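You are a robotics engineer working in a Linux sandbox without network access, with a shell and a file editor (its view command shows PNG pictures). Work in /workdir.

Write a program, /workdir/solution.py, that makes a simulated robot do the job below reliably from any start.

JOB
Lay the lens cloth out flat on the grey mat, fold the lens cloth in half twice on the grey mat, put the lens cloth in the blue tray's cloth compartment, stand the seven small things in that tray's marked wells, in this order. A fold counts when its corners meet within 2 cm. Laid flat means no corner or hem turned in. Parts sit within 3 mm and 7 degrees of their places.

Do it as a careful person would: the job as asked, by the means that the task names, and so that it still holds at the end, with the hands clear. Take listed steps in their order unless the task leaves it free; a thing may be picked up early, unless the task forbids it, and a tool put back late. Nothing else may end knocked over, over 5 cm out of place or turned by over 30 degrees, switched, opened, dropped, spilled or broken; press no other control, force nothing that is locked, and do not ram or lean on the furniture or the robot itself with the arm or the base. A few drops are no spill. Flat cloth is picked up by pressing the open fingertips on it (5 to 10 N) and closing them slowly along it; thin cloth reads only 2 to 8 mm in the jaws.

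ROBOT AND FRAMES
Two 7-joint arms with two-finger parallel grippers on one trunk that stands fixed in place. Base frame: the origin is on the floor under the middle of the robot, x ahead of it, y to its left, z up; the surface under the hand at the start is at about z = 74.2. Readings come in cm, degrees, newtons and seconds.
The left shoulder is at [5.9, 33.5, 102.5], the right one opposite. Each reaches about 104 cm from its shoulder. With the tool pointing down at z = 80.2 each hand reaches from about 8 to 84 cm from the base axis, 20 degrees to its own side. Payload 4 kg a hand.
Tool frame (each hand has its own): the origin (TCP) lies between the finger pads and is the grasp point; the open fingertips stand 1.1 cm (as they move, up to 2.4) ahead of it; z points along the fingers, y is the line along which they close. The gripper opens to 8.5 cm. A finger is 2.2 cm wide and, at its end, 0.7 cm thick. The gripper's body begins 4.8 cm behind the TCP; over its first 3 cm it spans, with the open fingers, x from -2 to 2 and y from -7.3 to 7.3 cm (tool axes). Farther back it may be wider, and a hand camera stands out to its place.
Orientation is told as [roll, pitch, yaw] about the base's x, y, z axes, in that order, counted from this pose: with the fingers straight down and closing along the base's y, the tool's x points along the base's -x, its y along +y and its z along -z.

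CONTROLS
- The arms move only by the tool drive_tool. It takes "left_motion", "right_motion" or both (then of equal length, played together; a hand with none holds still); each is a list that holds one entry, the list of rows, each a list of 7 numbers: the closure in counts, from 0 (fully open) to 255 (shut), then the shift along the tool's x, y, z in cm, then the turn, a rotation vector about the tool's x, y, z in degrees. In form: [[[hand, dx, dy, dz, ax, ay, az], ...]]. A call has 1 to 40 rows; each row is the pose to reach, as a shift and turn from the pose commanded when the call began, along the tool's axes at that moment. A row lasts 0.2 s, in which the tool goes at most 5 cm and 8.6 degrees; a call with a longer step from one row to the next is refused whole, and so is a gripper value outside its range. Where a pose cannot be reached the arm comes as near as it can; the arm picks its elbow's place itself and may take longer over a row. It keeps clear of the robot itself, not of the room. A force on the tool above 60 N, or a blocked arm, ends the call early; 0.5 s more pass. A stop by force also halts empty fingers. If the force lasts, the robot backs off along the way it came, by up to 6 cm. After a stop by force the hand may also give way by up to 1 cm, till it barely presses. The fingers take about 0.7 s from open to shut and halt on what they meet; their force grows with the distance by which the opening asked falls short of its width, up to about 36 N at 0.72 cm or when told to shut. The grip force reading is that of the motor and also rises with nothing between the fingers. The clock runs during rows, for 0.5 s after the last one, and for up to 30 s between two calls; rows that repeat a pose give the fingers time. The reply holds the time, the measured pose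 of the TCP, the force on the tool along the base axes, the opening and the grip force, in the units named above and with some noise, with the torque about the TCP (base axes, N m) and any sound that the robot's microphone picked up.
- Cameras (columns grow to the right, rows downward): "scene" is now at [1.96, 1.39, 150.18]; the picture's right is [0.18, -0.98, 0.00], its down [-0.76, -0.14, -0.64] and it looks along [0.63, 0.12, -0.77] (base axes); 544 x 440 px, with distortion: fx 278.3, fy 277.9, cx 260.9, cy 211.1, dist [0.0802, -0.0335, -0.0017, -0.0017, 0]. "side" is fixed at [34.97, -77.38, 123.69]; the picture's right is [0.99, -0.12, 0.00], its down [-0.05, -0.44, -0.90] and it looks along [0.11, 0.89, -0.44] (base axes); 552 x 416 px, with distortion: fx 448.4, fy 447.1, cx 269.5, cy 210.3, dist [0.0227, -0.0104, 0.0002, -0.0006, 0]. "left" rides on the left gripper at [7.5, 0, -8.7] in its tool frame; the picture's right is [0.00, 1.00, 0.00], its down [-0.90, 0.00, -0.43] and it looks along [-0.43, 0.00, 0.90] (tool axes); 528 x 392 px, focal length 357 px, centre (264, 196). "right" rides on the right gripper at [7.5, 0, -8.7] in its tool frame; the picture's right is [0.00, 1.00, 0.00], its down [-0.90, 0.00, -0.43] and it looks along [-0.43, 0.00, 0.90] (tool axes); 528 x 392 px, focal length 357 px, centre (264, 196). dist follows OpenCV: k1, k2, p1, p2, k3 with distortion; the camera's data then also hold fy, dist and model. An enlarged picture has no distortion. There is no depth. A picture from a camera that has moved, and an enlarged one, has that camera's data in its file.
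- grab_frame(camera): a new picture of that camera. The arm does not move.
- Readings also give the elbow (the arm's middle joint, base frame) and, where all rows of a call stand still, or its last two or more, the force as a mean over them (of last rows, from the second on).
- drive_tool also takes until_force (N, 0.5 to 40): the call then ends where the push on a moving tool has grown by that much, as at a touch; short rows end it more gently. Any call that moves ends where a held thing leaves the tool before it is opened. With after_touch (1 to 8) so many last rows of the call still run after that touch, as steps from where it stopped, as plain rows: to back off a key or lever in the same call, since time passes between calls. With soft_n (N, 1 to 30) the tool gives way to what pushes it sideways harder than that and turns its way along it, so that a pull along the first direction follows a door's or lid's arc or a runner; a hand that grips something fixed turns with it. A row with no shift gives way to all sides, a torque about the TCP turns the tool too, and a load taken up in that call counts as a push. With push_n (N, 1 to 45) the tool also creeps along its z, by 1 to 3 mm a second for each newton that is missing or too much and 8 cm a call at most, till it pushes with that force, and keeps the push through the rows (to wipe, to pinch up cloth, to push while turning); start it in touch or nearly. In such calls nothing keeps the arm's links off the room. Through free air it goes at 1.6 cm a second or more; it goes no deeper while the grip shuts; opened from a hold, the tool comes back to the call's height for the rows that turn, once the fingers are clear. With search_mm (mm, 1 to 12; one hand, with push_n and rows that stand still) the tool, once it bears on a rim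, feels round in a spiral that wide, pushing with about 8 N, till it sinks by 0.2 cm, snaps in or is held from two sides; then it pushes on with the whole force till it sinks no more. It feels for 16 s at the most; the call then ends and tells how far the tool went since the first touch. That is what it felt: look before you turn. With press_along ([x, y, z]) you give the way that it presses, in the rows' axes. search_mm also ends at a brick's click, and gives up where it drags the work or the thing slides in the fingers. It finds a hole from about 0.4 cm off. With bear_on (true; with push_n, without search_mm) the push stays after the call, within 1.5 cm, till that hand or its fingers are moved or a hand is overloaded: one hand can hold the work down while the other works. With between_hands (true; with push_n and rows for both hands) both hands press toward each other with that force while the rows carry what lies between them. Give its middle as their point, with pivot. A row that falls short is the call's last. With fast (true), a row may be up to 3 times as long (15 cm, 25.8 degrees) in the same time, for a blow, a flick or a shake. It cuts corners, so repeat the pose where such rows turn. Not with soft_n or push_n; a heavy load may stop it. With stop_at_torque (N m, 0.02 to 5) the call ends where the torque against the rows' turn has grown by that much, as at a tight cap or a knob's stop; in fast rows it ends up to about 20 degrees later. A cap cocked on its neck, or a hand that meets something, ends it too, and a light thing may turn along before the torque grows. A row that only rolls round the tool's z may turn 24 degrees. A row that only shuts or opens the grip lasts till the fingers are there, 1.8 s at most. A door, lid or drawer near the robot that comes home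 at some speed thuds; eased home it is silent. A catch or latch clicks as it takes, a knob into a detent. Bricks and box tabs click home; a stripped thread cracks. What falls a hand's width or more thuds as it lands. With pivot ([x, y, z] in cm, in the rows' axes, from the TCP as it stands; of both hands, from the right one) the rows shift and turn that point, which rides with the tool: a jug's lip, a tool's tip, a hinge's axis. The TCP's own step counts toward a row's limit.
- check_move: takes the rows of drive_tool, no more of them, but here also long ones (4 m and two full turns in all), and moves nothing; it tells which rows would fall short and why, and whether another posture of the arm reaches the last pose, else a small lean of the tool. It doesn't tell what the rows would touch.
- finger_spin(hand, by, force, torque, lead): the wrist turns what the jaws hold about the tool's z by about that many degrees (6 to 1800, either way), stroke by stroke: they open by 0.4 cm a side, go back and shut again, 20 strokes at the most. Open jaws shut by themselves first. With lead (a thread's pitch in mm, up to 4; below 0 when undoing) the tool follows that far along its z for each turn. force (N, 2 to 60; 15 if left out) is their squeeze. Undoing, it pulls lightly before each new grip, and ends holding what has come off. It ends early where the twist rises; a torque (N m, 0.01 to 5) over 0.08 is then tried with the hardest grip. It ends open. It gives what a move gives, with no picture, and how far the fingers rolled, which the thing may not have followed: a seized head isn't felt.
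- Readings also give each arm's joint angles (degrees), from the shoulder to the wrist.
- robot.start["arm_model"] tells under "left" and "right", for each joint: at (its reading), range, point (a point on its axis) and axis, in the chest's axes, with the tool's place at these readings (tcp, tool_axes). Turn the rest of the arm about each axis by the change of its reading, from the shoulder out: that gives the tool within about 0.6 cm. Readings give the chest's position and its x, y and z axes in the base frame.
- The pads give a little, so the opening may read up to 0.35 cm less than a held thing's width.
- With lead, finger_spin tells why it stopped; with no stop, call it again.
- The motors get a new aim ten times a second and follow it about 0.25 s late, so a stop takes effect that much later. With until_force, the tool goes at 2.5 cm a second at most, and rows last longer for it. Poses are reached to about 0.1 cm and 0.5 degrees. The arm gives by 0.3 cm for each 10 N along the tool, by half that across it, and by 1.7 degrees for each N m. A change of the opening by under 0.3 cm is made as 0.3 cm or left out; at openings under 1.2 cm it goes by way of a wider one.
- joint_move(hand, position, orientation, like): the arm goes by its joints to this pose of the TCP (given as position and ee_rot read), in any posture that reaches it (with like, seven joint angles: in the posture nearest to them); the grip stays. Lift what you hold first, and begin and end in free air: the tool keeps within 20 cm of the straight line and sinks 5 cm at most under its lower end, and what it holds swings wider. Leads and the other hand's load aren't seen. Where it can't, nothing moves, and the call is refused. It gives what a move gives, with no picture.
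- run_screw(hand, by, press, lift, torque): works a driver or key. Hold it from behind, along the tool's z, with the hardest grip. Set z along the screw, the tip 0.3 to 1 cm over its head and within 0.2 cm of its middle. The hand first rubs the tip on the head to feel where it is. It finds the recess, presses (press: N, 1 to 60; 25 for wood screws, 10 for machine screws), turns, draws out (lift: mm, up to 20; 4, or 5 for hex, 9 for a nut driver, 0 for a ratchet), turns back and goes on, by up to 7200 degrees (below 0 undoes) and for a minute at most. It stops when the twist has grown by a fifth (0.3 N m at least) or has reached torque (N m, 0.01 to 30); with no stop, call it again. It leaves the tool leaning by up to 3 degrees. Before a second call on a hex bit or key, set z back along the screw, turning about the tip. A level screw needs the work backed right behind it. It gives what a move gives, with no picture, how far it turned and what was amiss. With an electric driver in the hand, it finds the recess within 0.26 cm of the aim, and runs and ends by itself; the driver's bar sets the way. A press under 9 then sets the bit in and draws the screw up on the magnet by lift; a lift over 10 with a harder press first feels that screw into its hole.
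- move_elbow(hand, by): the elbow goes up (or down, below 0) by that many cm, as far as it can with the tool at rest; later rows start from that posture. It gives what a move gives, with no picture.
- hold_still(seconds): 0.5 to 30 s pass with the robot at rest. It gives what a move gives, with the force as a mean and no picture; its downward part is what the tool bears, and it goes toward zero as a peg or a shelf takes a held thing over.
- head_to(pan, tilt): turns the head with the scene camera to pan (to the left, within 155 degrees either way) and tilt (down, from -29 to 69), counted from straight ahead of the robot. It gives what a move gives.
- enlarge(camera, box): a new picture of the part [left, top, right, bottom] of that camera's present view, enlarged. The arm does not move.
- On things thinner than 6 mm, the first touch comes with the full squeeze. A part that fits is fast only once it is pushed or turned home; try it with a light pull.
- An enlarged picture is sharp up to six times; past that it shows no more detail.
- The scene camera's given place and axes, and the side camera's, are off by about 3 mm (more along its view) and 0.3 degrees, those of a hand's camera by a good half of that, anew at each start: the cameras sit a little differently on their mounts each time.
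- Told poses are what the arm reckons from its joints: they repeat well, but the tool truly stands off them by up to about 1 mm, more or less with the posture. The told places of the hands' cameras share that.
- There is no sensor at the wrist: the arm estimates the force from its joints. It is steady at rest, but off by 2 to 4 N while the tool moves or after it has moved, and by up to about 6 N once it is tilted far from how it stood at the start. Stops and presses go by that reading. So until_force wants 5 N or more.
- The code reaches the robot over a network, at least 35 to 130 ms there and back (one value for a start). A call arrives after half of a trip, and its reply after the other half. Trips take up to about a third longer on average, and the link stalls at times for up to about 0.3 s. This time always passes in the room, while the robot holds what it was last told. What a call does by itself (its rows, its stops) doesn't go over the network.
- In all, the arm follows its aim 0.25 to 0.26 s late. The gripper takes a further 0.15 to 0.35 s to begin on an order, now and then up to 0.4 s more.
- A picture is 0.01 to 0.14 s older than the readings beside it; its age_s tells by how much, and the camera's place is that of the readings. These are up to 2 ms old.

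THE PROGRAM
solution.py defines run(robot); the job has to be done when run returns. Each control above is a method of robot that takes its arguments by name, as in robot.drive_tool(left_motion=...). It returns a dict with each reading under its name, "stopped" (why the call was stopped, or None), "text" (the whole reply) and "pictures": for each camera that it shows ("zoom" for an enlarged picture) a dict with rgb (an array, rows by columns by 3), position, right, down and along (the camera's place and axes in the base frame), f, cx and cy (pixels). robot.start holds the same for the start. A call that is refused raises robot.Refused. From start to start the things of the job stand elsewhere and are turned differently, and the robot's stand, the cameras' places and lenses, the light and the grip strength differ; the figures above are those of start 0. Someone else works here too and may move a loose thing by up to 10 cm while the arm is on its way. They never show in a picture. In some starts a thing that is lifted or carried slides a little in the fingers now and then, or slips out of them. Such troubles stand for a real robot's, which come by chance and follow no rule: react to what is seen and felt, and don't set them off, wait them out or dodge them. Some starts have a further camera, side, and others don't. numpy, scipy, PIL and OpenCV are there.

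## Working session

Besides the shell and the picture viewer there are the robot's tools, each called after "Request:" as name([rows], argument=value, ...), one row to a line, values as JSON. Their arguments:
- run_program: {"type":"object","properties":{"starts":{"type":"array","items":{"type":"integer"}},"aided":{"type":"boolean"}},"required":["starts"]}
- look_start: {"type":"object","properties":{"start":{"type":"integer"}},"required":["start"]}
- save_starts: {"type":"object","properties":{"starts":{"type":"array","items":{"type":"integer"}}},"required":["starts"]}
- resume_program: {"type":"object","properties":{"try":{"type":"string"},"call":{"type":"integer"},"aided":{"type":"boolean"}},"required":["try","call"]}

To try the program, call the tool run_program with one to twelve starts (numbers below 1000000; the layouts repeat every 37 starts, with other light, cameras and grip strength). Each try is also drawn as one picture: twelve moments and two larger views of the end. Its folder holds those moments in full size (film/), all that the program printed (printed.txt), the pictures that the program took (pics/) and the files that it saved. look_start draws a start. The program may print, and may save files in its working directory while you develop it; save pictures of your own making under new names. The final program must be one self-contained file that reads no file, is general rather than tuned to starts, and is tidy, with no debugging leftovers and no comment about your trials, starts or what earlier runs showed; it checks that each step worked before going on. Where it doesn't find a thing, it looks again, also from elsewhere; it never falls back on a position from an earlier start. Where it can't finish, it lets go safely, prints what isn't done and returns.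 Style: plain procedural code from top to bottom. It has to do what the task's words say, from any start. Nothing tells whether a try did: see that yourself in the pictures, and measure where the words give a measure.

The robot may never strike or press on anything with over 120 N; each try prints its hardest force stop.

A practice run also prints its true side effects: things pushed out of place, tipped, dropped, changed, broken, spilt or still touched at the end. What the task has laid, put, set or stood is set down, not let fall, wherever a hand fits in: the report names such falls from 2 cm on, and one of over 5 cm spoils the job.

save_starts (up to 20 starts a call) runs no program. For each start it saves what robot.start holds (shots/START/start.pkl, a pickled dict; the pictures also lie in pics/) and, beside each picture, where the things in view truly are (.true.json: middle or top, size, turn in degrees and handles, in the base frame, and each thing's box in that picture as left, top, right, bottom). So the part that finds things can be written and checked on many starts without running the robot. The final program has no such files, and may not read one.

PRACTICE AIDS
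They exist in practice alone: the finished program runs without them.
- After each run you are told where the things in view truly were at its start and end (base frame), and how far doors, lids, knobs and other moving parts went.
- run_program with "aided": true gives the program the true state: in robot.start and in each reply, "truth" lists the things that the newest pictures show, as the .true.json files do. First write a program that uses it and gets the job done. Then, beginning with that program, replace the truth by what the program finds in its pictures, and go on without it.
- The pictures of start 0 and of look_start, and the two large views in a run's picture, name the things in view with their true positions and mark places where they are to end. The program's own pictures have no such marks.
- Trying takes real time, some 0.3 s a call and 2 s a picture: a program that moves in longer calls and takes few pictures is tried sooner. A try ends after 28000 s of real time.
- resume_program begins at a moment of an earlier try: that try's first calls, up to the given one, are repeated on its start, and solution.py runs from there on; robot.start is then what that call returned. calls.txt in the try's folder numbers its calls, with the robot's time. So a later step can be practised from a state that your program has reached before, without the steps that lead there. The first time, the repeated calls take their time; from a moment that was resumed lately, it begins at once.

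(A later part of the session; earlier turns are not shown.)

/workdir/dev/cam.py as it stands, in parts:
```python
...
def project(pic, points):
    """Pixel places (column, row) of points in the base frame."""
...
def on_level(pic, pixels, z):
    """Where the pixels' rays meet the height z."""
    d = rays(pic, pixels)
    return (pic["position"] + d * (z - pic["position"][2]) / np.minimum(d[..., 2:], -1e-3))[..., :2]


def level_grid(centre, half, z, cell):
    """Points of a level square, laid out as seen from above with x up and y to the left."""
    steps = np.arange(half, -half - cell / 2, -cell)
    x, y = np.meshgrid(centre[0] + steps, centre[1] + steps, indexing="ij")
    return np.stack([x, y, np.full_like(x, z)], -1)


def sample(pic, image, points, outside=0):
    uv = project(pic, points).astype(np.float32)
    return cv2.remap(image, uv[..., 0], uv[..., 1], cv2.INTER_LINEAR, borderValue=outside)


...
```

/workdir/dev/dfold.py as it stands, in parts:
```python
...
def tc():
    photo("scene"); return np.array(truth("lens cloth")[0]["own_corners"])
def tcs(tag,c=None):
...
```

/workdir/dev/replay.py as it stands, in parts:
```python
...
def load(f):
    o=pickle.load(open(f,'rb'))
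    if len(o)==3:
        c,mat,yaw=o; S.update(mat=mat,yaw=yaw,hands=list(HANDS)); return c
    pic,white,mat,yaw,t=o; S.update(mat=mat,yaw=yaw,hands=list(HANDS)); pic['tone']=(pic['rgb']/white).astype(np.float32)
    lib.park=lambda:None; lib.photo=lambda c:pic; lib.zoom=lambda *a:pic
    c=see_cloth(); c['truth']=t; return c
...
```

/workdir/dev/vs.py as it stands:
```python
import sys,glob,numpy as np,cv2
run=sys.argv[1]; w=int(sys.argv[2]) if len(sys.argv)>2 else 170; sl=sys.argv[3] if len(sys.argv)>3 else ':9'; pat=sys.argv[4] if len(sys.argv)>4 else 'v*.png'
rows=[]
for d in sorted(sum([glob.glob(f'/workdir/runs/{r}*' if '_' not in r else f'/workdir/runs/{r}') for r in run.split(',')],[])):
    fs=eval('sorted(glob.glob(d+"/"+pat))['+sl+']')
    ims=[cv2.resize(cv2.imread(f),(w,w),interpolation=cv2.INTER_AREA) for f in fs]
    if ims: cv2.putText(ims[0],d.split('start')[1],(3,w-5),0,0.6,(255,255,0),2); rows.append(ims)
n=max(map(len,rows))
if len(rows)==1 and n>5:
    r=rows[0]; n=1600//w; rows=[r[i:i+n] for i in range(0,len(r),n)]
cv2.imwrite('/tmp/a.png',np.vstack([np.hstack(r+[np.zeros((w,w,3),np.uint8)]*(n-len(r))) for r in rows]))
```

```bash
cd /workdir; for d in runs/069_*; do echo == $d; grep -E "bench|FLAT|FOLD|late|TRAY|SQUARED|END|ALIGNED|  shut \[|hung|drive_tool" $d/log.txt | cut -c1-170 | sed 's/ top .*//; s/^#[0-9]* t=[0-9]* //';  done
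```

```text
== runs/069_start370
rt=67 bench [51.52  9.59] 0.09 ['left', 'right']
rt=1592 late
== runs/069_start371
rt=67 bench [51.6  -0.38] -0.1 ['left', 'right']
    #191 drive_tool stopped in row 5 (right hand): the held thing left the tool; the commanded pose is now the measured one
rt=1337 FLAT {'both': 1, 'bite': 0.6, 'lean': 18} [ 15.  -15.5] [[0.0,0.0,0.0],[-29.5,0.2,0.6],[0.9,29.1,0.4],[-28.6,30.1,0.0]] P 29.5 29.52 XY 41.95
rt=1384   hung [ -0.3 -15.6] [[0.0,0.0,3.5],[0.0,0.0,4.0],[1.3,29.0,2.3],[1.1,29.7,3.8]] P 0.0 0.73 XY 29.72
rt=1429 FOLD1 True [15.3 30.2] [-13.4 -15.3] [[0.0,0.0,0.5],[0.9,0.3,0.9],[-1.4,29.3,0.8],[0.0,29.8,0.7]] P 0.95 1.49 XY 29.8
rt=1511 SQUARED [14.9 30. ] [-13.4 -15.3] [[0.0,0.0,0.2],[0.3,0.0,1.3],[-1.5,29.3,0.0],[-1.4,29.3,0.1]] P 0.3 0.1 XY 29.35
rt=1601   shut [-13.1 -12.2] [[0.0,0.0,0.3],[0.6,0.0,1.1],[-2.3,22.8,0.4],[-0.9,22.9,0.4]] P 0.6 1.4 XY 22.98
rt=1619   hung [-13.   -1.7] [[0.0,0.0,3.4],[0.9,0.4,3.4],[-1.7,1.1,3.3],[0.1,1.8,3.5]] P 0.98 1.93 XY 2.69
rt=1687 FOLD2 True [16.3 15.3] [-13.6   7.4] [[0.0,0.0,0.0],[0.2,-0.4,0.0],[-1.8,0.1,0.3],[-0.4,0.1,0.6]] P 0.45 1.4 XY 2.06
rt=1698 ALIGNED [-13.6   7.4] [[0.0,0.0,0.0],[0.2,-0.4,0.0],[-1.8,0.1,0.3],[-0.4,0.1,0.6]] P 0.45 1.4 XY 2.06
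rt=1784 TRAY [15.9 15.1] [-13.3 -25.4] [[0.0,0.0,0.4],[0.1,0.5,0.2],[-1.2,-0.0,0.6],[0.4,0.3,0.9]] P 0.51 1.63 XY 1.63
rt=1853 END [-13.3 -25.4] [[0.0,0.0,0.4],[0.1,0.5,0.2],[-1.2,-0.0,0.6],[0.4,0.3,0.9]] P 0.51 1.63 XY 1.63
== runs/069_start372
rt=70 bench [51.55  4.37] -0.02 ['left', 'right']
rt=387 FLAT {'both': 1, 'bite': 0.6, 'lean': 18} [ 14.9 -16.4] [[0.0,0.0,0.0],[-29.4,1.5,0.0],[2.8,28.6,0.1],[-26.1,31.2,0.0]] P 29.44 29.02 XY 42.09
rt=427   hung [ -0.2 -15. ] [[0.0,0.0,3.7],[-0.4,-1.4,3.6],[3.6,28.5,3.8],[2.5,28.0,3.5]] P 1.46 1.21 XY 30.17
rt=477 FOLD1 True [15.  30.2] [-12.8 -15.3] [[0.0,0.0,0.0],[-0.3,-1.2,0.0],[-0.1,29.1,0.0],[-0.9,28.5,0.1]] P 1.24 1.0 XY 30.3
rt=581 SQUARED [14.8 29.8] [-12.8 -15.3] [[0.0,0.0,0.0],[-0.2,-0.5,0.0],[-0.2,29.1,0.0],[-0.1,29.0,0.3]] P 0.54 0.14 XY 29.6
rt=691   shut [-13.2 -12.1] [[0.0,0.0,0.0],[0.2,-0.4,0.0],[-0.5,23.2,0.0],[1.3,22.9,0.3]] P 0.45 1.82 XY 23.61
rt=715   hung [-11.9  -2.5] [[0.0,0.0,3.7],[1.0,-1.3,3.9],[-1.9,3.9,3.6],[0.1,3.6,3.6]] P 1.64 2.02 XY 5.95
rt=808 FOLD2 True [17.1 15.4] [-11.4   7.1] [[0.0,0.0,0.0],[-0.2,-0.3,0.0],[-3.0,0.4,0.0],[-0.5,0.5,0.3]] P 0.36 2.5 XY 3.03
rt=856 ALIGNED [-11.4   7.1] [[0.0,0.0,0.0],[-0.2,-0.3,0.0],[-3.0,0.4,0.0],[-1.2,0.1,0.4]] P 0.36 1.82 XY 3.03
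rt=976 TRAY [16.9 15.1] [-13.6 -26.6] [[0.0,0.0,0.2],[-0.3,-0.1,0.2],[-2.9,-1.2,1.8],[-0.8,-0.7,0.8]] P 0.32 2.16 XY 3.14
rt=987 END [-13.6 -26.6] [[0.0,0.0,0.2],[-0.3,-0.1,0.2],[-2.9,-1.2,1.8],[-0.8,-0.7,0.8]] P 0.32 2.16 XY 3.14
== runs/069_start373
rt=74 bench [51.46 -5.62] -0.22 ['left', 'right']
rt=1153 FLAT {'both': 1, 'bite': 0.6, 'lean': 18} [ 14.3 -13.5] [[0.0,0.0,0.3],[-28.8,0.2,0.7],[0.1,29.2,0.0],[-29.1,29.3,0.5]] P 28.8 29.2 XY 41.3
rt=1209   hung [  0.1 -14.1] [[0.0,0.0,3.9],[-1.4,0.7,3.6],[-0.0,29.3,3.6],[0.2,29.5,4.0]] P 1.57 0.28 XY 29.5
rt=1263 FOLD1 True [15.1 30.3] [-13.  -13.7] [[0.0,0.0,0.8],[-0.1,0.8,1.6],[-0.1,29.5,0.7],[0.3,29.7,0.8]] P 0.81 0.45 XY 29.7
rt=1311 SQUARED [15.  30.3] [-13.1 -13.8] [[0.0,0.0,0.2],[0.2,0.1,1.2],[-0.1,29.6,0.4],[-0.1,29.2,0.7]] P 0.22 0.4 XY 29.6
rt=1388   shut [-14.3  -9.9] [[0.0,0.0,0.3],[0.8,0.5,1.1],[2.1,23.2,0.9],[2.6,22.6,0.7]] P 0.94 0.78 XY 23.3
rt=1416   hung [-13.2   0.4] [[0.0,0.0,3.2],[0.9,-1.1,3.9],[0.7,2.2,3.2],[1.3,1.9,3.4]] P 1.42 0.67 XY 3.31
rt=1489 FOLD2 True [16.2 14.9] [-12.4   7.2] [[0.0,0.0,0.0],[0.5,0.0,0.0],[0.4,0.5,1.1],[1.1,0.3,1.0]] P 0.5 0.73 XY 1.14
rt=1502 ALIGNED [-12.4   7.2] [[0.0,0.0,0.0],[0.5,0.0,0.0],[0.4,0.5,1.1],[1.1,0.3,1.0]] P 0.5 0.73 XY 1.14
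rt=1614 TRAY [15.8 15.4] [-14.1 -25.6] [[0.0,0.0,0.2],[0.7,0.6,0.2],[0.7,0.0,1.8],[1.5,-0.8,1.2]] P 0.92 1.13 XY 1.7
rt=1678 END [-14.1 -25.6] [[0.0,0.0,0.2],[0.7,0.6,0.2],[0.7,0.0,1.8],[1.5,-0.8,1.2]] P 0.92 1.13 XY 1.7
== runs/069_start374
rt=73 bench [46.61 -5.47] -0.36 ['left', 'right']
    #111 drive_tool stopped in row 1 (left hand): the arm was blocked (arm near the other arm); the commanded pose is now the meas
rt=1083 FLAT {'both': 1, 'bite': 0.6, 'lean': 18} [ 15.1 -17.2] [[0.0,0.0,0.0],[-29.6,-0.3,0.0],[-0.4,29.2,0.0],[-29.1,29.3,0.0]] P 29.6 28.7 XY 41.51
rt=1138   hung [ -0.  -16.9] [[0.0,0.0,3.6],[0.1,-0.7,3.8],[0.4,29.0,4.1],[0.6,28.2,3.4]] P 0.71 0.82 XY 29.7
rt=1187 FOLD1 True [15.2 30.5] [ -8.4 -13.2] [[0.0,0.0,0.3],[0.0,-0.8,0.4],[1.1,29.4,0.4],[0.0,28.7,0.0]] P 0.8 1.3 XY 30.23
rt=1238 SQUARED [14.9 30. ] [ -8.5 -13.2] [[0.0,0.0,0.2],[-0.1,-0.3,0.3],[1.2,29.4,0.3],[1.1,29.3,0.3]] P 0.32 0.14 XY 29.74
rt=1326   shut [ -8.2 -10.5] [[0.0,0.0,0.4],[0.1,0.3,0.5],[1.4,25.0,0.4],[1.2,23.5,0.2]] P 0.32 1.53 XY 25.05
rt=1349   hung [-7.3  0. ] [[0.0,0.0,1.9],[-0.3,0.7,3.6],[0.6,2.3,2.2],[0.2,2.0,4.0]] P 0.76 0.5 XY 2.38
rt=1421 FOLD2 True [16.7 16.1] [-6.9  8.8] [[0.0,0.0,0.0],[-1.0,-1.7,0.0],[1.2,-0.3,1.0],[0.4,-1.7,0.8]] P 1.97 1.61 XY 2.61
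rt=1466 ALIGNED [-7.   8.9] [[0.0,0.0,0.0],[-0.9,-1.8,0.0],[1.1,0.0,0.6],[0.4,-0.8,0.6]] P 2.01 1.06 XY 2.69
rt=1576 TRAY [17.  12.3] [-14.4 -24.8] [[0.0,0.0,0.2],[-1.0,-2.6,0.2],[2.0,-0.1,1.2],[2.0,-2.7,0.8]] P 2.79 2.6 XY 3.91
rt=1664 END [-14.7 -24.6] [[0.0,0.0,0.2],[-0.8,-2.8,0.2],[1.5,0.1,0.8],[0.7,-1.4,0.6]] P 2.91 1.7 XY 3.7
== runs/069_start376
rt=78 bench [ 61.32 -15.67] -0.32 ['left', 'right']
    #67 drive_tool stopped in row 3 (right hand): the held thing left the tool; the commanded pose is now the measured one
rt=730 FLAT {'both': 1, 'bite': 0.6, 'lean': 18} [ 15.2 -13.9] [[0.0,0.0,0.0],[-29.0,-1.6,0.0],[0.1,29.3,0.0],[-29.7,28.1,0.0]] P 29.03 29.82 XY 42.44
rt=802   hung [  0.1 -14.5] [[0.0,0.0,3.9],[-0.2,-1.2,3.5],[0.8,29.0,3.3],[0.6,28.5,3.5]] P 1.22 0.54 XY 30.22
rt=877 FOLD1 True [15.1 30.3] [-14.9 -11.4] [[0.0,0.0,0.0],[0.0,-1.0,0.0],[0.0,29.3,0.0],[0.0,28.8,0.1]] P 1.0 0.5 XY 30.3
rt=995 SQUARED [15.1 29.9] [-14.8 -11.5] [[0.0,0.0,0.0],[0.0,-0.6,0.2],[-0.1,29.4,0.0],[-0.1,28.9,0.1]] P 0.6 0.5 XY 30.0
rt=1122   shut [-15.1  -8.7] [[0.0,0.0,0.3],[0.3,-0.2,0.3],[-0.7,22.9,0.2],[0.2,21.1,0.2]] P 0.36 2.01 XY 23.12
rt=1146   hung [-14.3   0.3] [[0.0,0.0,4.1],[0.3,0.3,3.9],[-0.0,7.1,4.0],[6.8,4.1,2.1]] P 0.42 7.43 XY 7.94
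rt=1217 FOLD2 False [17.9 15.5] [-14.1   7. ] [[0.0,0.0,0.0],[1.2,-0.1,0.0],[-0.7,0.9,0.6],[7.1,1.9,0.0]] P 1.2 7.86 XY 7.86
rt=1320 ALIGNED [-14.8   6.5] [[0.0,0.0,0.0],[2.0,0.3,0.0],[-3.4,-1.2,0.7],[-0.6,-0.0,0.2]] P 2.02 3.05 XY 5.6
rt=1430 TRAY [16.6  9.5] [-12.6 -25.1] [[0.0,0.0,0.2],[1.1,2.0,1.9],[-3.2,0.1,1.0],[-0.3,-0.5,0.5]] P 2.28 2.96 XY 4.7
rt=1497 END [-12.6 -25.1] [[0.0,0.0,0.2],[1.1,2.0,1.9],[-3.2,0.1,1.0],[-0.3,-0.5,0.5]] P 2.28 2.96 XY 4.7
== runs/069_start377
rt=78 bench [ 56.5  -10.62] 0.12 ['left', 'right']
rt=1525 late
== runs/069_start378
rt=72 bench [51.55  9.57] 0.06 ['left', 'right']
    #195 drive_tool stopped in row 5 (right hand): the held thing left the tool; the commanded pose is now the measured one
    #206 drive_tool stopped in row 5 (right hand): the held thing left the tool; the commanded pose is now the measured one
rt=1501 late
== runs/069_start379
rt=70 bench [ 61.52 -15.69] -0.21 ['left', 'right']
    #115 drive_tool stopped in row 5 (left hand): the held thing left the tool; the commanded pose is now the measured one
rt=1510 late
== runs/069_start380
rt=71 bench [56.44 -5.45] 0.29 ['left', 'right']
rt=902 FLAT {'both': 1, 'bite': 0.6, 'lean': 18} [ 13.8 -15.2] [[0.0,0.0,0.5],[-29.0,-1.6,0.0],[-0.8,29.7,0.2],[-30.6,27.8,0.0]] P 29.05 29.77 XY 42.07
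rt=965   hung [  1.2 -15.9] [[0.0,0.0,3.6],[-0.5,0.0,3.5],[-2.3,29.6,3.7],[-2.8,29.0,3.3]] P 0.5 0.72 XY 29.71
rt=1023 FOLD1 True [15.2 30.2] [-14.9 -13.6] [[0.0,0.0,0.0],[0.1,-0.2,0.0],[0.8,29.8,0.0],[0.0,29.2,0.1]] P 0.22 0.92 XY 30.0
rt=1070 SQUARED [15.2 29.8] [-14.9 -13.6] [[0.0,0.0,0.0],[-0.1,0.2,0.0],[0.8,29.8,0.0],[0.8,29.7,0.3]] P 0.22 0.1 XY 29.81
rt=1163   shut [-14.4 -10.8] [[0.0,0.0,0.0],[0.2,0.3,0.1],[-0.5,23.8,0.0],[1.0,23.7,0.3]] P 0.36 1.5 XY 23.81
rt=1186   hung [-16.3   1.3] [[0.0,0.0,3.4],[0.3,-0.0,4.0],[0.1,1.3,3.3],[0.9,1.6,4.0]] P 0.3 0.85 XY 1.84
rt=1250 FOLD2 True [15.5 15.2] [-16.4   7.2] [[0.0,0.0,0.2],[-0.0,-0.9,0.2],[0.1,0.3,0.2],[1.0,-0.1,0.5]] P 0.9 0.98 XY 1.28
rt=1261 ALIGNED [-16.4   7.2] [[0.0,0.0,0.2],[-0.0,-0.9,0.2],[0.1,0.3,0.2],[1.0,-0.1,0.5]] P 0.9 0.98 XY 1.28
rt=1369 TRAY [15.5 14.1] [-15.5 -26.4] [[0.0,0.0,0.5],[0.3,-0.1,0.2],[-0.1,0.0,0.6],[0.9,-1.1,0.7]] P 0.32 1.49 XY 1.49
rt=1431 END [-15.5 -26.4] [[0.0,0.0,0.5],[0.3,-0.1,0.2],[-0.1,0.0,0.6],[0.9,-1.1,0.7]] P 0.32 1.49 XY 1.49
== runs/069_start382
rt=78 bench [51.49 -5.51] 0.24 ['left', 'right']
    #99 drive_tool stopped in row 5 (right hand): the held thing left the tool; the commanded pose is now the measured one
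    #157 drive_tool stopped in row 5 (right hand): the held thing left the tool; the commanded pose is now the measured one
rt=1169 FLAT {'both': 1, 'bite': 0.6, 'lean': 18} [ 14.9 -16.9] [[0.0,0.0,0.0],[-29.0,-0.3,0.0],[0.4,28.9,1.4],[-28.8,29.4,0.5]] P 29.0 29.2 XY 41.44
rt=1226   hung [  0.6 -16.9] [[0.0,0.0,3.5],[-0.5,-1.3,3.5],[1.0,28.8,4.4],[-0.5,27.8,2.5]] P 1.39 1.8 XY 30.13
rt=1277 FOLD1 True [15.4 30.9] [-13.1 -13.5] [[0.0,0.0,0.2],[0.1,-1.2,0.3],[0.6,29.7,0.0],[-1.2,28.2,0.5]] P 1.2 2.34 XY 30.9
rt=1331 SQUARED [15.2 30. ] [-13.1 -13.4] [[0.0,0.0,0.3],[-0.5,-0.1,0.4],[0.6,29.5,0.0],[0.6,29.6,0.9]] P 0.51 0.1 XY 29.72
rt=1428   shut [-13.  -10.5] [[0.0,0.0,0.4],[0.1,-0.2,0.5],[0.3,23.5,0.0],[0.9,23.4,0.6]] P 0.22 0.61 XY 23.7
rt=1450   hung [-12.4  -0.9] [[0.0,0.0,3.6],[-0.7,0.2,4.2],[-0.4,2.5,3.4],[0.5,3.8,3.7]] P 0.73 1.58 XY 3.83
rt=1523 FOLD2 True [15.6 15.2] [-12.1   7.5] [[0.0,0.0,0.0],[-0.4,-1.0,0.0],[-0.5,-0.1,0.0],[0.3,-0.0,1.0]] P 1.08 0.81 XY 1.22
rt=1536 ALIGNED [-12.1   7.5] [[0.0,0.0,0.0],[-0.4,-1.0,0.0],[-0.5,-0.1,0.0],[0.3,-0.0,1.0]] P 1.08 0.81 XY 1.22
rt=1644 TRAY [15. 15.] [-14.  -25.2] [[0.0,0.0,0.3],[-0.3,0.0,0.2],[-0.5,-0.2,0.3],[0.4,0.1,1.4]] P 0.3 0.95 XY 0.95
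rt=1653 END [-14.  -25.2] [[0.0,0.0,0.3],[-0.3,0.0,0.2],[-0.5,-0.2,0.3],[0.4,0.1,1.4]] P 0.3 0.95 XY 0.95
== runs/069_start383
rt=75 bench [ 51.63 -25.41] -0.14 ['left', 'right']
rt=1337 FLAT {'both': 1, 'bite': 0.6, 'lean': 18} [ 14.6 -14. ] [[0.0,0.0,0.2],[-28.0,1.1,0.0],[0.4,29.7,0.3],[-29.2,29.3,0.0]] P 28.03 29.6 XY 41.37
rt=1396   hung [  1.  -13.1] [[0.0,0.0,3.4],[0.1,1.1,2.7],[1.3,29.3,4.7],[-1.9,28.8,4.5]] P 1.1 3.24 XY 29.33
rt=1445 FOLD1 True [15.9 30.5] [-13.3 -11.3] [[0.0,0.0,0.1],[-0.9,-0.3,0.0],[2.0,29.8,0.0],[0.4,28.7,0.0]] P 0.95 1.94 XY 30.25
rt=1582 SQUARED [15.1 30.1] [-13.2 -11.3] [[0.0,0.0,0.0],[-1.2,0.4,0.0],[1.9,29.8,0.0],[1.6,29.6,0.0]] P 1.26 0.36 XY 29.87
rt=1675   shut [-14.  -8.] [[0.0,0.0,0.0],[-0.2,0.3,0.0],[1.9,23.3,0.0],[2.7,22.5,0.1]] P 0.36 1.13 XY 23.39
rt=1695   hung [-11.2   3.2] [[0.0,0.0,3.4],[0.2,-0.4,4.3],[-1.6,-0.8,3.4],[-1.0,1.0,5.2]] P 0.45 1.9 XY 1.9
rt=1752 FOLD2 True [16.6 14.7] [-10.    5.7] [[0.0,0.0,0.0],[-1.0,-1.7,0.2],[-0.8,1.7,0.0],[-0.3,1.0,0.2]] P 1.97 0.86 XY 3.41
rt=1858 ALIGNED [-10.4   5.3] [[0.0,0.0,0.0],[-0.6,-1.2,0.1],[-1.1,1.0,0.0],[-0.6,0.7,0.1]] P 1.34 0.58 XY 2.26
rt=1997 TRAY [15.4 15. ] [-12.5 -24.8] [[0.0,0.0,1.6],[-0.6,-0.3,1.5],[-1.0,0.4,2.1],[-0.2,-0.8,1.4]] P 0.67 1.44 XY 1.44
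rt=2049 END [-12.7 -24.5] [[0.0,0.0,0.5],[-0.4,0.9,1.0],[-0.9,0.4,0.7],[-0.4,-0.4,0.7]] P 0.98 0.94 XY 1.3
```

```bash
cd /workdir; python3 dev/vs.py 069_start370,069_start377,069_start378,069_start379,069_start371,069_start383,069_start382,069_start373 125 :16; for d in 370 377 378 379; do echo == $d; cut -c1-150 runs/069_start$d/log.txt | grep -v "^   lay" | sed 's/gaps.*//; s/cost.*err/err/' | cut -c1-90 | tr '\n' '|' | sed 's/|#/\n#/g' | sed 's/   */ /g'; done
```

```text
== 370
#20 t=52 rt=67 bench [51.52 9.59] 0.09 ['left', 'right']
#33 t=63 rt=89 see 1 share 0.23 size [14.06 23.88] | pinch left [10.29 23.78] -211 [-0. 0.] err 0.08
#47 t=97 rt=196 see 2 share 0.44 size [17.45 33.56] | pinch left [10.75 11.92] -73 [ 0. -0.] err 0.04| pinch right [ -3.33 -12.39] -253 [-0. 0.] err 0.09| two: 27.71 1 7.59
#62 t=136 rt=357 see 3 share 0.52 size [24.77 29.4 ] | pinch left [-2.21 1.39] -157 [-0. -0.] err 0.28| pinch right [ 9.24 -15.01] -223 [-0. 0.] err 0.33| two: -46.57 -1 17
#77 t=175 rt=490 see 4 share 0.39 size [18.56 32.24] | pinch left [-0.55 10.51] -90 [-0. -0.] err 0.07| pinch right [-17.25 -8.23] -270 [-0. 0.] err 0.06| two: 45.09 1 7.59
#92 t=209 rt=623 see 5 share 0.48 size [25.21 28.9 ] | pinch left [-3.05 2.36] -162 [-0. -0.] err 0.58| pinch right [ 8.69 -14.37] -134 [-0. -0.] err 0.8| two: -46.29 -1 17
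#107 t=245 rt=783 see 6 share 0.39 size [23.64 23.9 ] | pinch left [-0.22 10.43] -180 [-20. -0.17] err 0.07| pinch right [-18.04 10.89] 0 [20. 0.17] err 0.03| two: 89.6 -1 17
#122 t=287 rt=950 see 7 share 0.36 size [20.27 30.35] | pinch left [-15.11 7.77] -142 [-0. -0.] err 0.07| pinch right [ 2.38 -8.3 ] -172 [-0. -0.] err 0.05| two: -52.59 1 7.59
#137 t=327 rt=1116 see 8 share 0.46 size [24.63 28.79] | pinch left [-9.34 3.62] -82 [ 0. -0.] err 0.26| pinch right [ 9.35 -12.18] -262 [-0. 0.] err 0.17| two: -52.88 1 7.59
#152 t=366 rt=1260 see 9 share 0.52 size [23.93 26.1 ] | pinch left [-11.61 7.63] -180 [-0. 0.] err 0.05| pinch right [ 7.75 -9.94] -180 [-0. -0.] err 0.06| two: -44.91 1 7.59
#167 t=403 rt=1409 see 10 share 0.36 size [17.39 32.44] | pinch left [-3.31 -0.12] -52 [ 0. -0.] err 0.08| pinch right [ 7.06 -13.26] -232 [-0. 0.] err 0.05| two: -38.31 -1 17
#182 t=440 rt=1592 see 11 share 0.32 size [16.59 31.28] 
#182 t=440 rt=1592 late|== 377
#20 t=59 rt=78 bench [ 56.5 -10.62] 0.12 ['left', 'right']
#33 t=70 rt=101 see 1 share 0.22 size [11.31 24.38] | pinch left [10.15 23.93] -166 [-0. -0.] err 0.07
#47 t=103 rt=240 see 2 share 0.37 size [16.64 30.23] | pinch left [11.03 13.45] -95 [-0. -0.] err 0.08| pinch right [-8.05 -1.55] -275 [0. 0.] err 0.03| two: 49.72 1 4.0
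#62 t=139 rt=370 see 3 share 0.57 size [28.27 28.21] | pinch left [ 3.75 12.18] -237 [-0. 0.] err 0.06| pinch right [-14.28 -5.82] -267 [-0. 0.] err 0.04| two: 42.42 1 4.0
#77 t=177 rt=503 see 4 share 0.39 size [19.88 31.39] | pinch left [-7.59 2.52] -75 [ 0. -0.] err 0.07| pinch right [ 4.27 -13.15] -225 [-0. 0.] err 0.05| two: -44.57 -1 17
#92 t=214 rt=631 see 5 share 0.69 size [27.68 26.55] | drag [[6.6, 14.3], [-16.0, 11.5]] [[3.6, 3.9], [0.8, 5.8]]
#101 t=234 rt=676 see 6 share 0.79 size [29.83 26.4 ] | drag [[-20.5, -6.9], [6.7, -6.6]] [[2.7, -10.1], [3.3, -9.2]]
#110 t=255 rt=719 see 7 share 0.7 size [29.95 26.42] | drag [[0.4, 14.0], [6.4, -6.7]] [[7.8, 3.0], [5.1, -1.1]]
#119 t=275 rt=767 see 8 share 0.77 size [31.44 25.58] | drag [[-17.4, -5.7], [9.2, -5.4]] [[3.2, -11.4], [2.2, -11.1]]
#128 t=295 rt=831 see 9 share 0.73 size [29.86 26.65] | drag [[3.8, 15.0], [-13.2, 15.2]] [[2.4, 2.1], [1.8, 0.9]]
#137 t=313 rt=881 see 10 share 0.82 size [30.27 26.74] | drag [[-16.7, -5.8], [10.9, -7.1]] [[2.2, -9.6], [2.4, -8.1]]
#146 t=333 rt=930 see 11 share 0.7 size [30.47 27.1 ] | drag [[-13.3, 15.7], [-15.3, -7.1]] [[-3.3, 1.0], [-1.8, -2.3]]
#155 t=352 rt=977 see 12 share 0.86 size [30. 27.2] | drag [[10.9, 17.3], [-15.3, 16.9]] [[2.6, 0.9], [2.2, 0.9]]
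#164 t=371 rt=1021 see 13 share 0.86 size [30.24 26.56] | pinch left [ 9.29 16.74] -92 [-0. -0.] err 0.08| pinch right [ 8.01 -5.11] -272 [0. 0.] err 0.09| two: 2.36 1 17
#179 t=407 rt=1157 see 14 share 0.76 size [26.86 27.98] | drag [[-4.8, 11.4], [-4.7, -11.0]] [[-9.0, 0.6], [-8.3, -1.8]]
#188 t=424 rt=1203 see 15 share 0.84 size [29.83 27.68] | drag [[13.3, 14.1], [-12.3, 12.5]] [[-0.1, 4.2], [-0.6, 4.8]]
#197 t=442 rt=1242 see 16 share 0.95 size [29.73 29.88] | drag [[-12.5, 15.8], [-11.9, -9.8]] [[-2.1, -0.7], [-4.0, -1.3]]
#206 t=459 rt=1278 see 17 share 0.95 size [29.85 29.8 ] | drag [[-15.5, -11.0], [9.1, -9.8]] [[0.8, -3.0], [1.3, -3.3]]
#215 t=482 rt=1322 see 18 share 0.96 size [29.9 29.97] | drag [[12.1, 14.3], [10.5, -11.5]] [[3.2, -0.5], [2.8, -0.9]]
#224 t=499 rt=1359 see 19 share 0.95 size [30. 29.8] | pinch left [10.81 13.03] -90 [ 0. -0.] err 0.11| pinch right [10.17 -9.83] -270 [-0. 0.] err 0.09| two: 0.12 1 17
#239 t=540 rt=1483 see 20 share 0.85 size [27.31 29.67] | drag [[-4.9, 12.3], [-5.7, -14.7]] [[-8.5, 1.4], [-8.1, 0.6]]
#248 t=558 rt=1525 see 21 share 0.96 size [29.72 29.88] 
#248 t=558 rt=1525 late|== 378
#20 t=52 rt=72 bench [51.55 9.57] 0.06 ['left', 'right']
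#33 t=62 rt=93 see 1 share 0.21 size [10.36 25.07] | pinch left [17.52 18.11] -154 [-0. -0.] err 0.02
#47 t=94 rt=252 see 2 share 0.3 size [30.12 12.3 ] | pinch left [10.71 9.6 ] -131 [-0. -0.] err 0.08| pinch right [-0.32 -4.51] -296 [0. 0.] err 0.11| two: 40.72 1 17
#62 t=128 rt=377 see 3 share 0.88 size [29.86 29.53] | drag [[-6.4, 10.5], [-5.0, -14.3]] [[-5.3, 1.0], [-8.5, -0.0]]
#71 t=146 rt=411 see 4 share 0.91 size [30.1 29.8] | drag [[15.3, 11.1], [14.5, -14.5]] [[1.7, 1.2], [4.2, 0.5]]
#80 t=162 rt=444 see 5 share 0.93 size [30.2 29.58] | drag [[-10.3, -15.5], [17.7, -14.2]] [[-0.9, -2.4], [-0.7, -3.8]]
#89 t=186 rt=480 see 6 share 0.96 size [30. 29.6] | drag [[16.2, 9.2], [16.8, -17.6]] [[3.0, 1.4], [3.1, 0.6]]
#98 t=200 rt=510 see 7 share 0.96 size [30. 29.6] | drag [[15.8, 8.8], [-10.0, 8.1]] [[-0.9, 4.2], [-1.3, 4.2]]
#107 t=227 rt=554 see 8 share 0.97 size [30.24 29.85] | drag [[-11.4, 11.5], [-12.2, -14.9]] [[-3.4, 1.3], [-2.7, 0.7]]
#116 t=243 rt=587 see 9 share 0.98 size [30.2 29.8] | pinch left [-12.53 11.17] -90 [-0. -0.] err 0.11| pinch right [-13.15 -12.91] -270 [0. 0.] err 0.08| two: 0.47 -1 17
#131 t=281 rt=708 see 10 share 0.86 size [27.53 29.54] | drag [[6.0, 15.0], [7.3, -12.0]] [[7.9, -1.1], [6.8, -2.0]]
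#140 t=298 rt=749 see 11 share 0.97 size [29.6 30. ] | drag [[-13.6, -13.8], [12.8, -13.6]] [[0.5, -3.0], [1.3, -3.0]]
#149 t=322 rt=801 see 12 share 0.97 size [29.6 30.4] | pinch left [11.74 9.94] -90 [ 0. -0.] err 0.13| pinch right [ 11.86 -14.4 ] -270 [-0. 0.] err 0.0| two: -0.32 1 17
#164 t=359 rt=958 see 13 share 0.91 size [29.07 30.05] | drag [[-6.5, 10.6], [-4.9, -15.4]] [[-6.6, 1.0], [-8.5, 0.6]]
#173 t=376 rt=1004 see 14 share 0.98 size [30.41 29.87] | drag [[-13.1, -14.7], [14.1, -14.8]] [[-0.8, -3.2], [-0.8, -2.8]]
#182 t=401 rt=1052 see 15 share 0.98 size [29.78 30.56] | drag [[14.1, 10.1], [-12.3, 9.8]] [[-0.1, 3.7], [-0.8, 3.0]]
#191 t=425 rt=1103 see 16 share 0.98 size [30.16 30.23] | #195 drive_tool stopped in row 5 (right hand): the held thing left the tool; the comma| pinch left [-12.35 9.76] -178 [-0. -0.] err 0.62| pinch right [-11.63 -15.15] -178 [-0. -0.] err 0.71
#202 t=446 rt=1154 see 17 share 0.91 size [29.58 29.91] | #206 drive_tool stopped in row 5 (right hand): the held thing left the tool; the comma| pinch left [11.51 12.05] -87 [ 0. -0.] err 0.48| pinch right [ 12.4 -12.93] -267 [-0. 0.] err 0.12| two: -2.67 1 17
#217 t=482 rt=1259 see 18 share 0.91 size [28.6 29.8] | drag [[-6.9, 12.6], [-6.9, -13.2]] [[-6.5, 0.2], [-6.5, -0.4]]
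#226 t=498 rt=1294 see 19 share 0.98 size [30.08 30.1 ] | drag [[-13.6, -13.7], [13.8, -13.8]] [[-0.6, -3.2], [-0.2, -2.8]]
#235 t=522 rt=1340 see 20 share 0.98 size [29.8 30.2] | drag [[13.8, 11.3], [13.6, -16.3]] [[3.0, 1.0], [3.0, 0.8]]
#244 t=538 rt=1373 see 21 share 0.98 size [30.19 29.84] | pinch left [-10.95 8.62] -89 [ 0. -0.] err 0.04| pinch right [-10.94 -14.78] -269 [-0. 0.] err 0.06| two: -1.17 -1 17
#259 t=576 rt=1501 see 22 share 0.84 size [26.45 30.05] 
#259 t=576 rt=1501 late|== 379
#20 t=57 rt=70 bench [ 61.52 -15.69] -0.21 ['left', 'right']
#33 t=68 rt=92 see 1 share 0.2 size [ 9.27 24.7 ] | pinch left [ 6.32 23.28] -191 [-0. 0.] err 0.08
#47 t=104 rt=236 see 2 share 0.41 size [14.98 31.29] | pinch left [ 0.94 10.64] -115 [-0. -0.] err 0.1| pinch right [-7.18 -4.93] -295 [0. 0.] err 0.04| two: 25.16 -1 17
#62 t=140 rt=365 see 3 share 0.73 size [27.22 26.55] | drag [[7.9, 11.8], [7.5, -9.2]] [[7.9, -0.1], [8.0, -3.9]]
#71 t=157 rt=398 see 4 share 0.88 size [30.65 28.56] | drag [[-13.4, -11.8], [14.0, -12.7]] [[-0.4, -6.1], [-0.6, -4.5]]
#80 t=174 rt=430 see 5 share 0.5 size [24. 27.09] | pinch left [-5.64 5.97] -63 [ 0. -0.] err 0.2| pinch right [ 2.73 -12.96] -218 [-0. 0.] err 0.1| two: -27.12 1 17
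#96 t=216 rt=587 see 6 share 0.41 size [21.12 28.15] | pinch left [5.93 3.23] -68 [ 5.32 -12.95] err 0.2| pinch right [ 12.32 -13.59] -248 [-0. 0.] err 0.08| two: -22.54 -1 17
#111 t=255 rt=743 see 7 share 0.6 size [28.08 24.33] | #115 drive_tool stopped in row 5 (left hand): the held thing left the tool; the comman| pinch left [4.48 4.33] -254 [ 2.78 -9.61] err 0.38| pinch right [-18.54 -9.21] -284 [0. 0.] err 0.27| two: 58.65 1 4.0
#126 t=289 rt=891 see 8 share 0.58 size [29.35 26.75] | pinch right [-1.01 13.26] -213 [-0. 0.] err 0.05
#140 t=326 rt=1017 see 9 share 0.49 size [19.52 30.21] | pinch left [10.2 12.55] -164 [11.53 3.33] err 0.2| pinch right [-2.43 -9.52] -329 [0. 0.] err 0.06| two: 28.7 1 4.0
#155 t=366 rt=1168 see 10 share 0.44 size [19.97 32.3 ] | pinch left [ 6.49 14.83] -153 [1.78 0.92] err 0.07| pinch right [-7.67 5.73] -303 [ 9.73 15.14] err 0.08| two: 62.51 -1 17
#170 t=403 rt=1327 see 11 share 0.52 size [27. 24.4] | pinch left [-0.63 -1.94] -201 [ 9.35 -3.54] err 0.18| pinch right [-14.33 -9.75] -325 [16.46 11.36] err 0.08| two: 70.17 1 17
#185 t=443 rt=1460 see 12 share 0.69 size [29.4 27.4] | drag [[17.5, 9.0], [-1.7, 12.2]] [[-1.0, 5.1], [-2.0, 5.2]]
#194 t=465 rt=1510 see 13 share 0.77 size [29.4 29.8] 
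#194 t=465 rt=1510 late|
```

View /tmp/a.png

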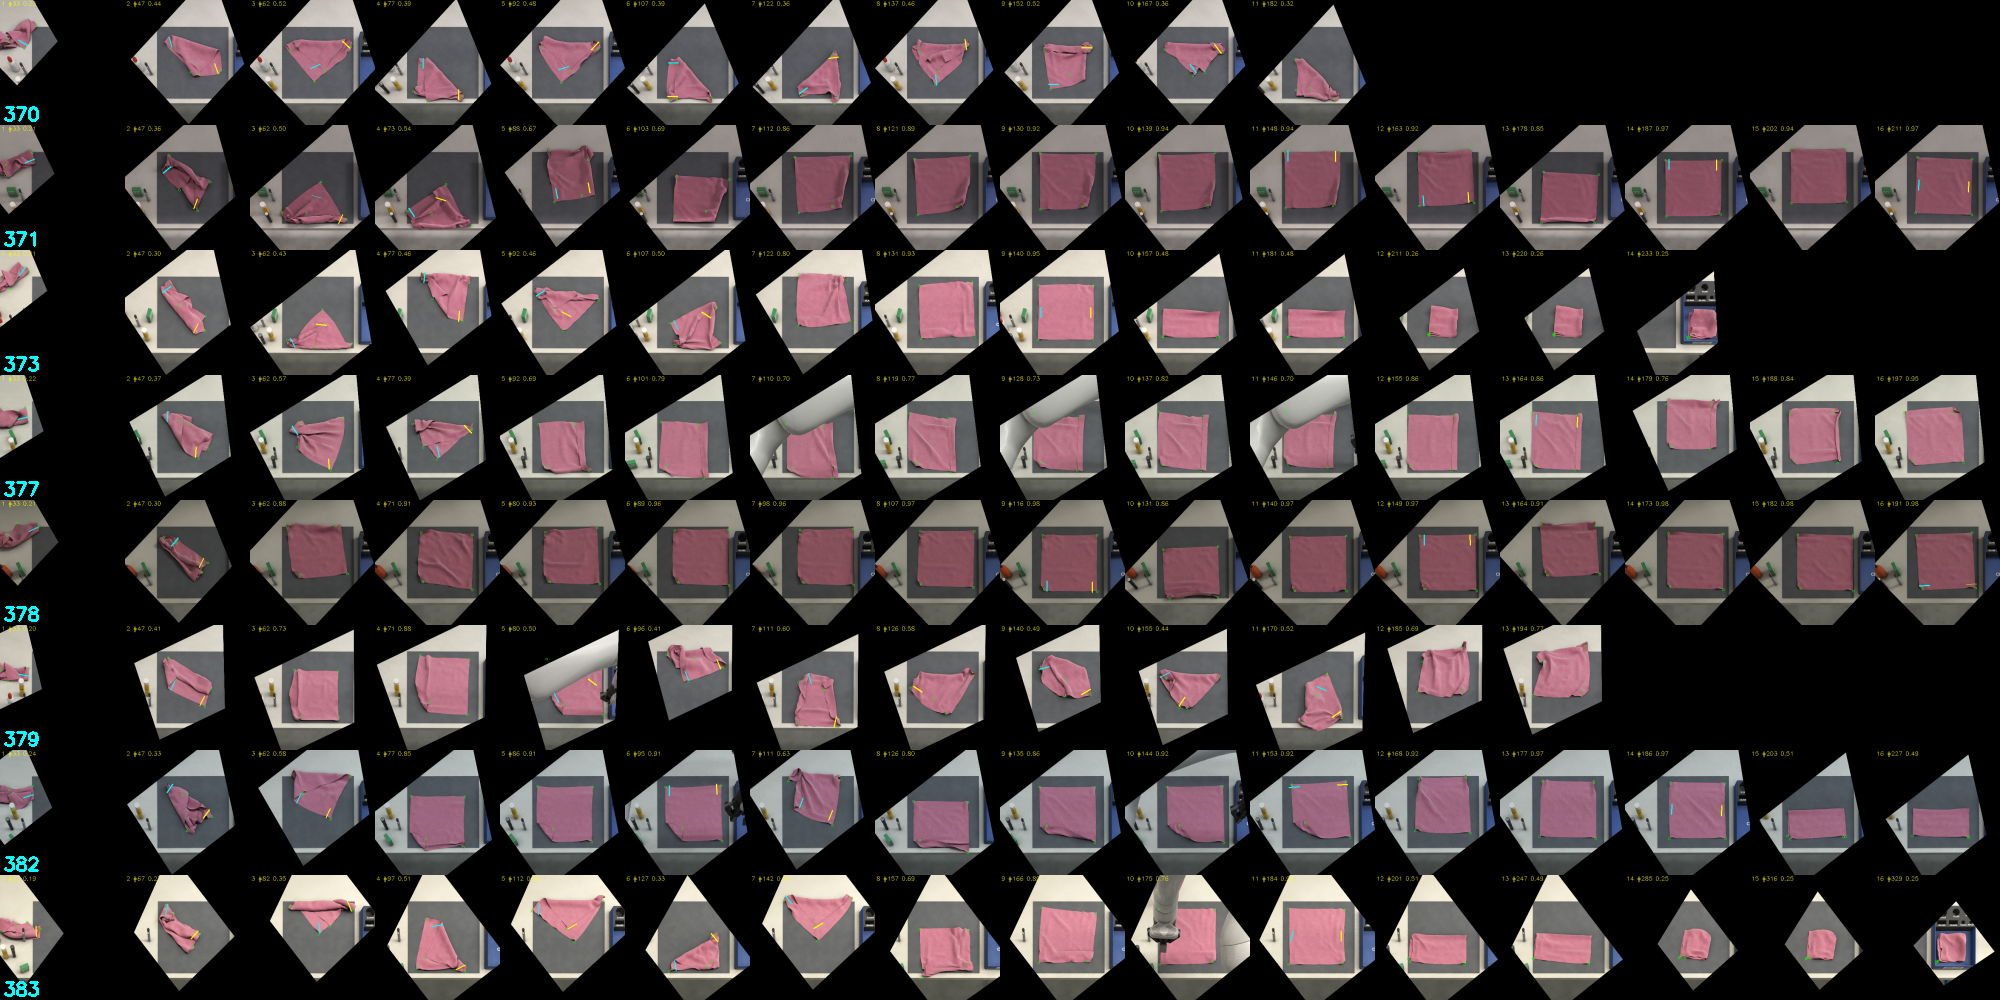

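```bash
cd /workdir; cat dev/lib.py; cat > /tmp/e.py <<'E'
exec(open('dev/lib.py').read())
import pickle
rows=[]
for st,ks,sg in ((378,(3,7,9,11,14,17,20,22),(-1,1)),(378,(3,7,9,11,14,17,20,22),(1,1)),(377,(15,16,17,18,19,20,21,21),(1,-1)),(377,(15,16,17,18,19,20,21,21),(-1,1)),(371,(9,10,11,12,13,14,15,16),(-1,-1))):
    r=[]
    for k in ks:
        pic,white,mat,yaw,t=pickle.load(open('runs/069_start%d/c%02d.pkl'%(st,k),'rb'))
        c=np.array(t[0]['own_corners']); q=c[np.argmax((c[:,:2]-c[:,:2].mean(0))@np.array(sg))]
        g=level_grid(q[:2],5,74.4,0.05); im=sample(pic,pic['rgb'],g)[:200,:200,::-1].copy()
        im=np.clip(im*(200/white.mean())*1.2,0,255).astype(np.uint8)
        u=project(pic,q); xy=on_level(pic,u,74.4); cv2.circle(im,tuple(int(v) for v in ((q[:2]+5-xy)/0.05)[::-1]),3,(0,255,0),1)
        cv2.putText(im,"%d/%d z%.1f"%(st,k,q[2]-74.3),(2,12),0,0.45,(0,255,255),1); r.append(im)
    rows.append(np.hstack(r))
cv2.imwrite('/tmp/a.png',np.vstack(rows))
E
python3 /tmp/e.py
```

```text
import os
for _f in ("base","cam","bench","see","things","cloth","fold","main"):
    _p=f"/workdir/dev/{_f}.py"
    if os.path.exists(_p): exec(compile(open(_p).read(),_p,"exec"))
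```

View /tmp/a.png

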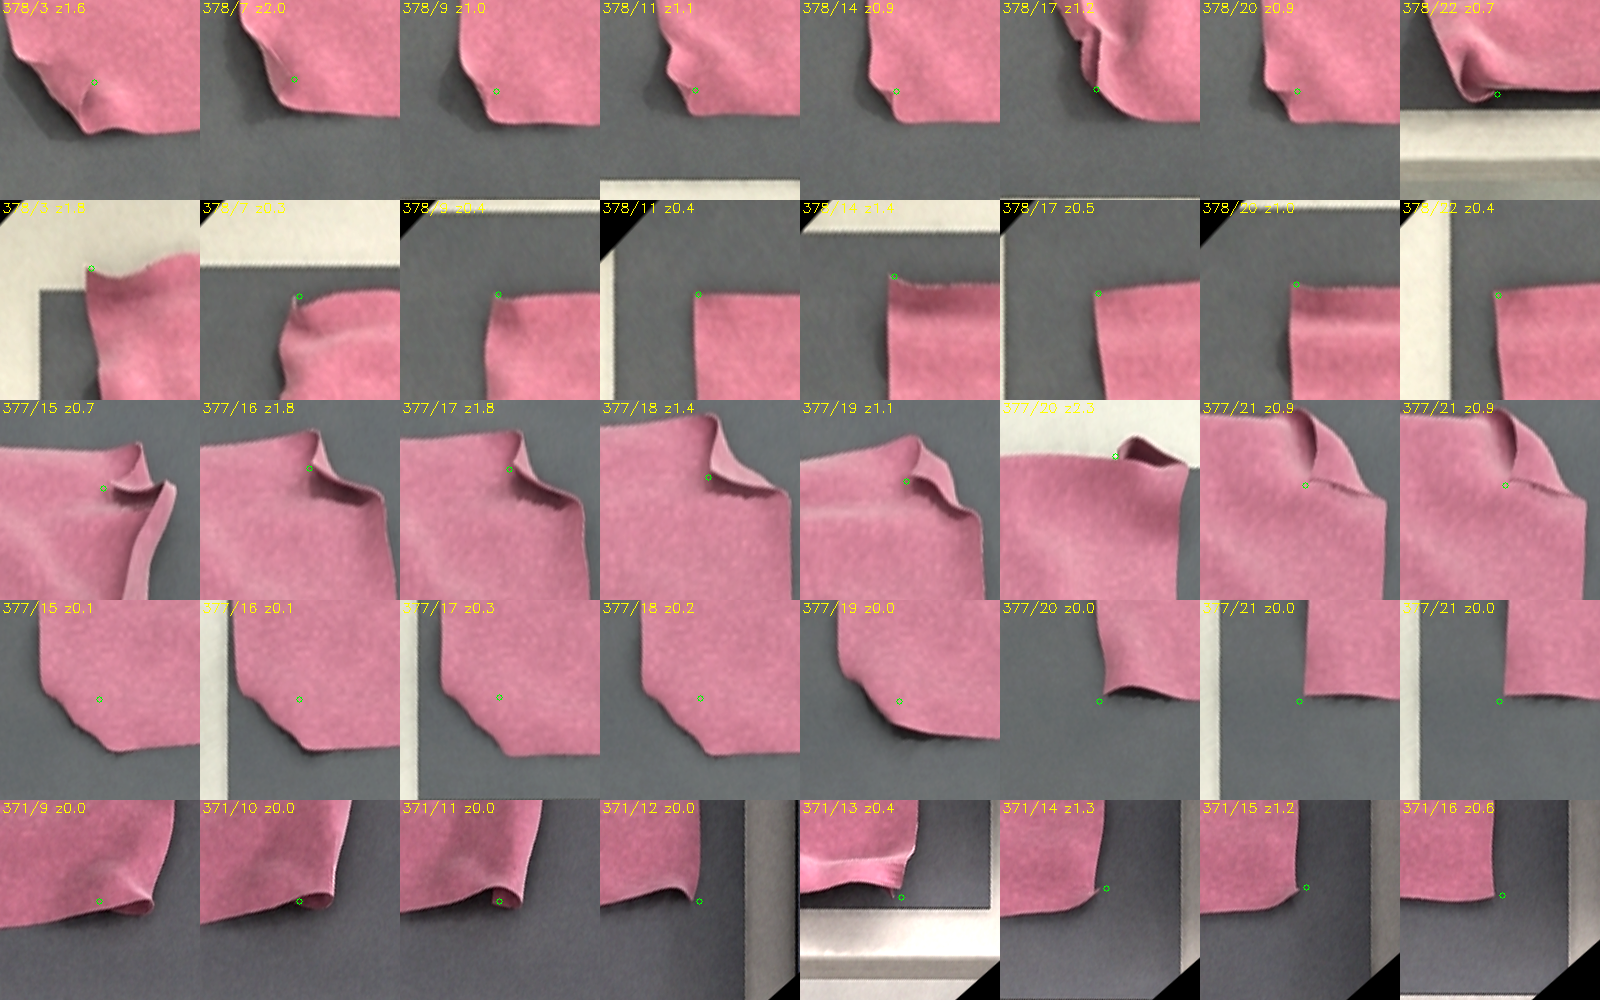

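```bash
cd /workdir; cat > /tmp/e.py <<'E'
import cv2,numpy as np,sys
rows=[]
for st,ks in eval(sys.argv[1]):
    r=[cv2.resize(cv2.imread('runs/%s_start%d/v%02d.png'%(sys.argv[2],st,k))[45:285,45:285],(265,265)) for k in ks]
    for im,k in zip(r,ks): cv2.putText(im,"%d/%d"%(st,k),(2,14),0,0.5,(0,255,255),1)
    rows.append(np.hstack(r+[np.zeros_like(r[0])]*(6-len(r))))
cv2.imwrite('/tmp/a.png',np.vstack(rows))
E
cp /tmp/e.py dev/vv.py; python3 /tmp/e.py "((370,range(2,8)),(370,range(8,12)),(383,range(3,9)),(373,range(2,8)),(371,range(2,7)))" 069; for s in 370 383 373; do grep -A3 "see [2-7] " runs/069_start$s/log.txt | grep -E "pinch" | sed 's/.* w / /; s/err.*//' | tr '\n' ' '; echo; done
```

```text
 0.29   0.24   0.24   0.35   0.29   0.24   0.24   0.19   0.16   0.24   0.32   0.24  
 0.12   0.2   0.2   0.2   0.15   0.28   0.15   0.25   0.2   0.2   0.2   0.2  
 0.31   0.36   0.39   0.2   0.39   0.25   0.36   0.2   0.2   0.17  
```

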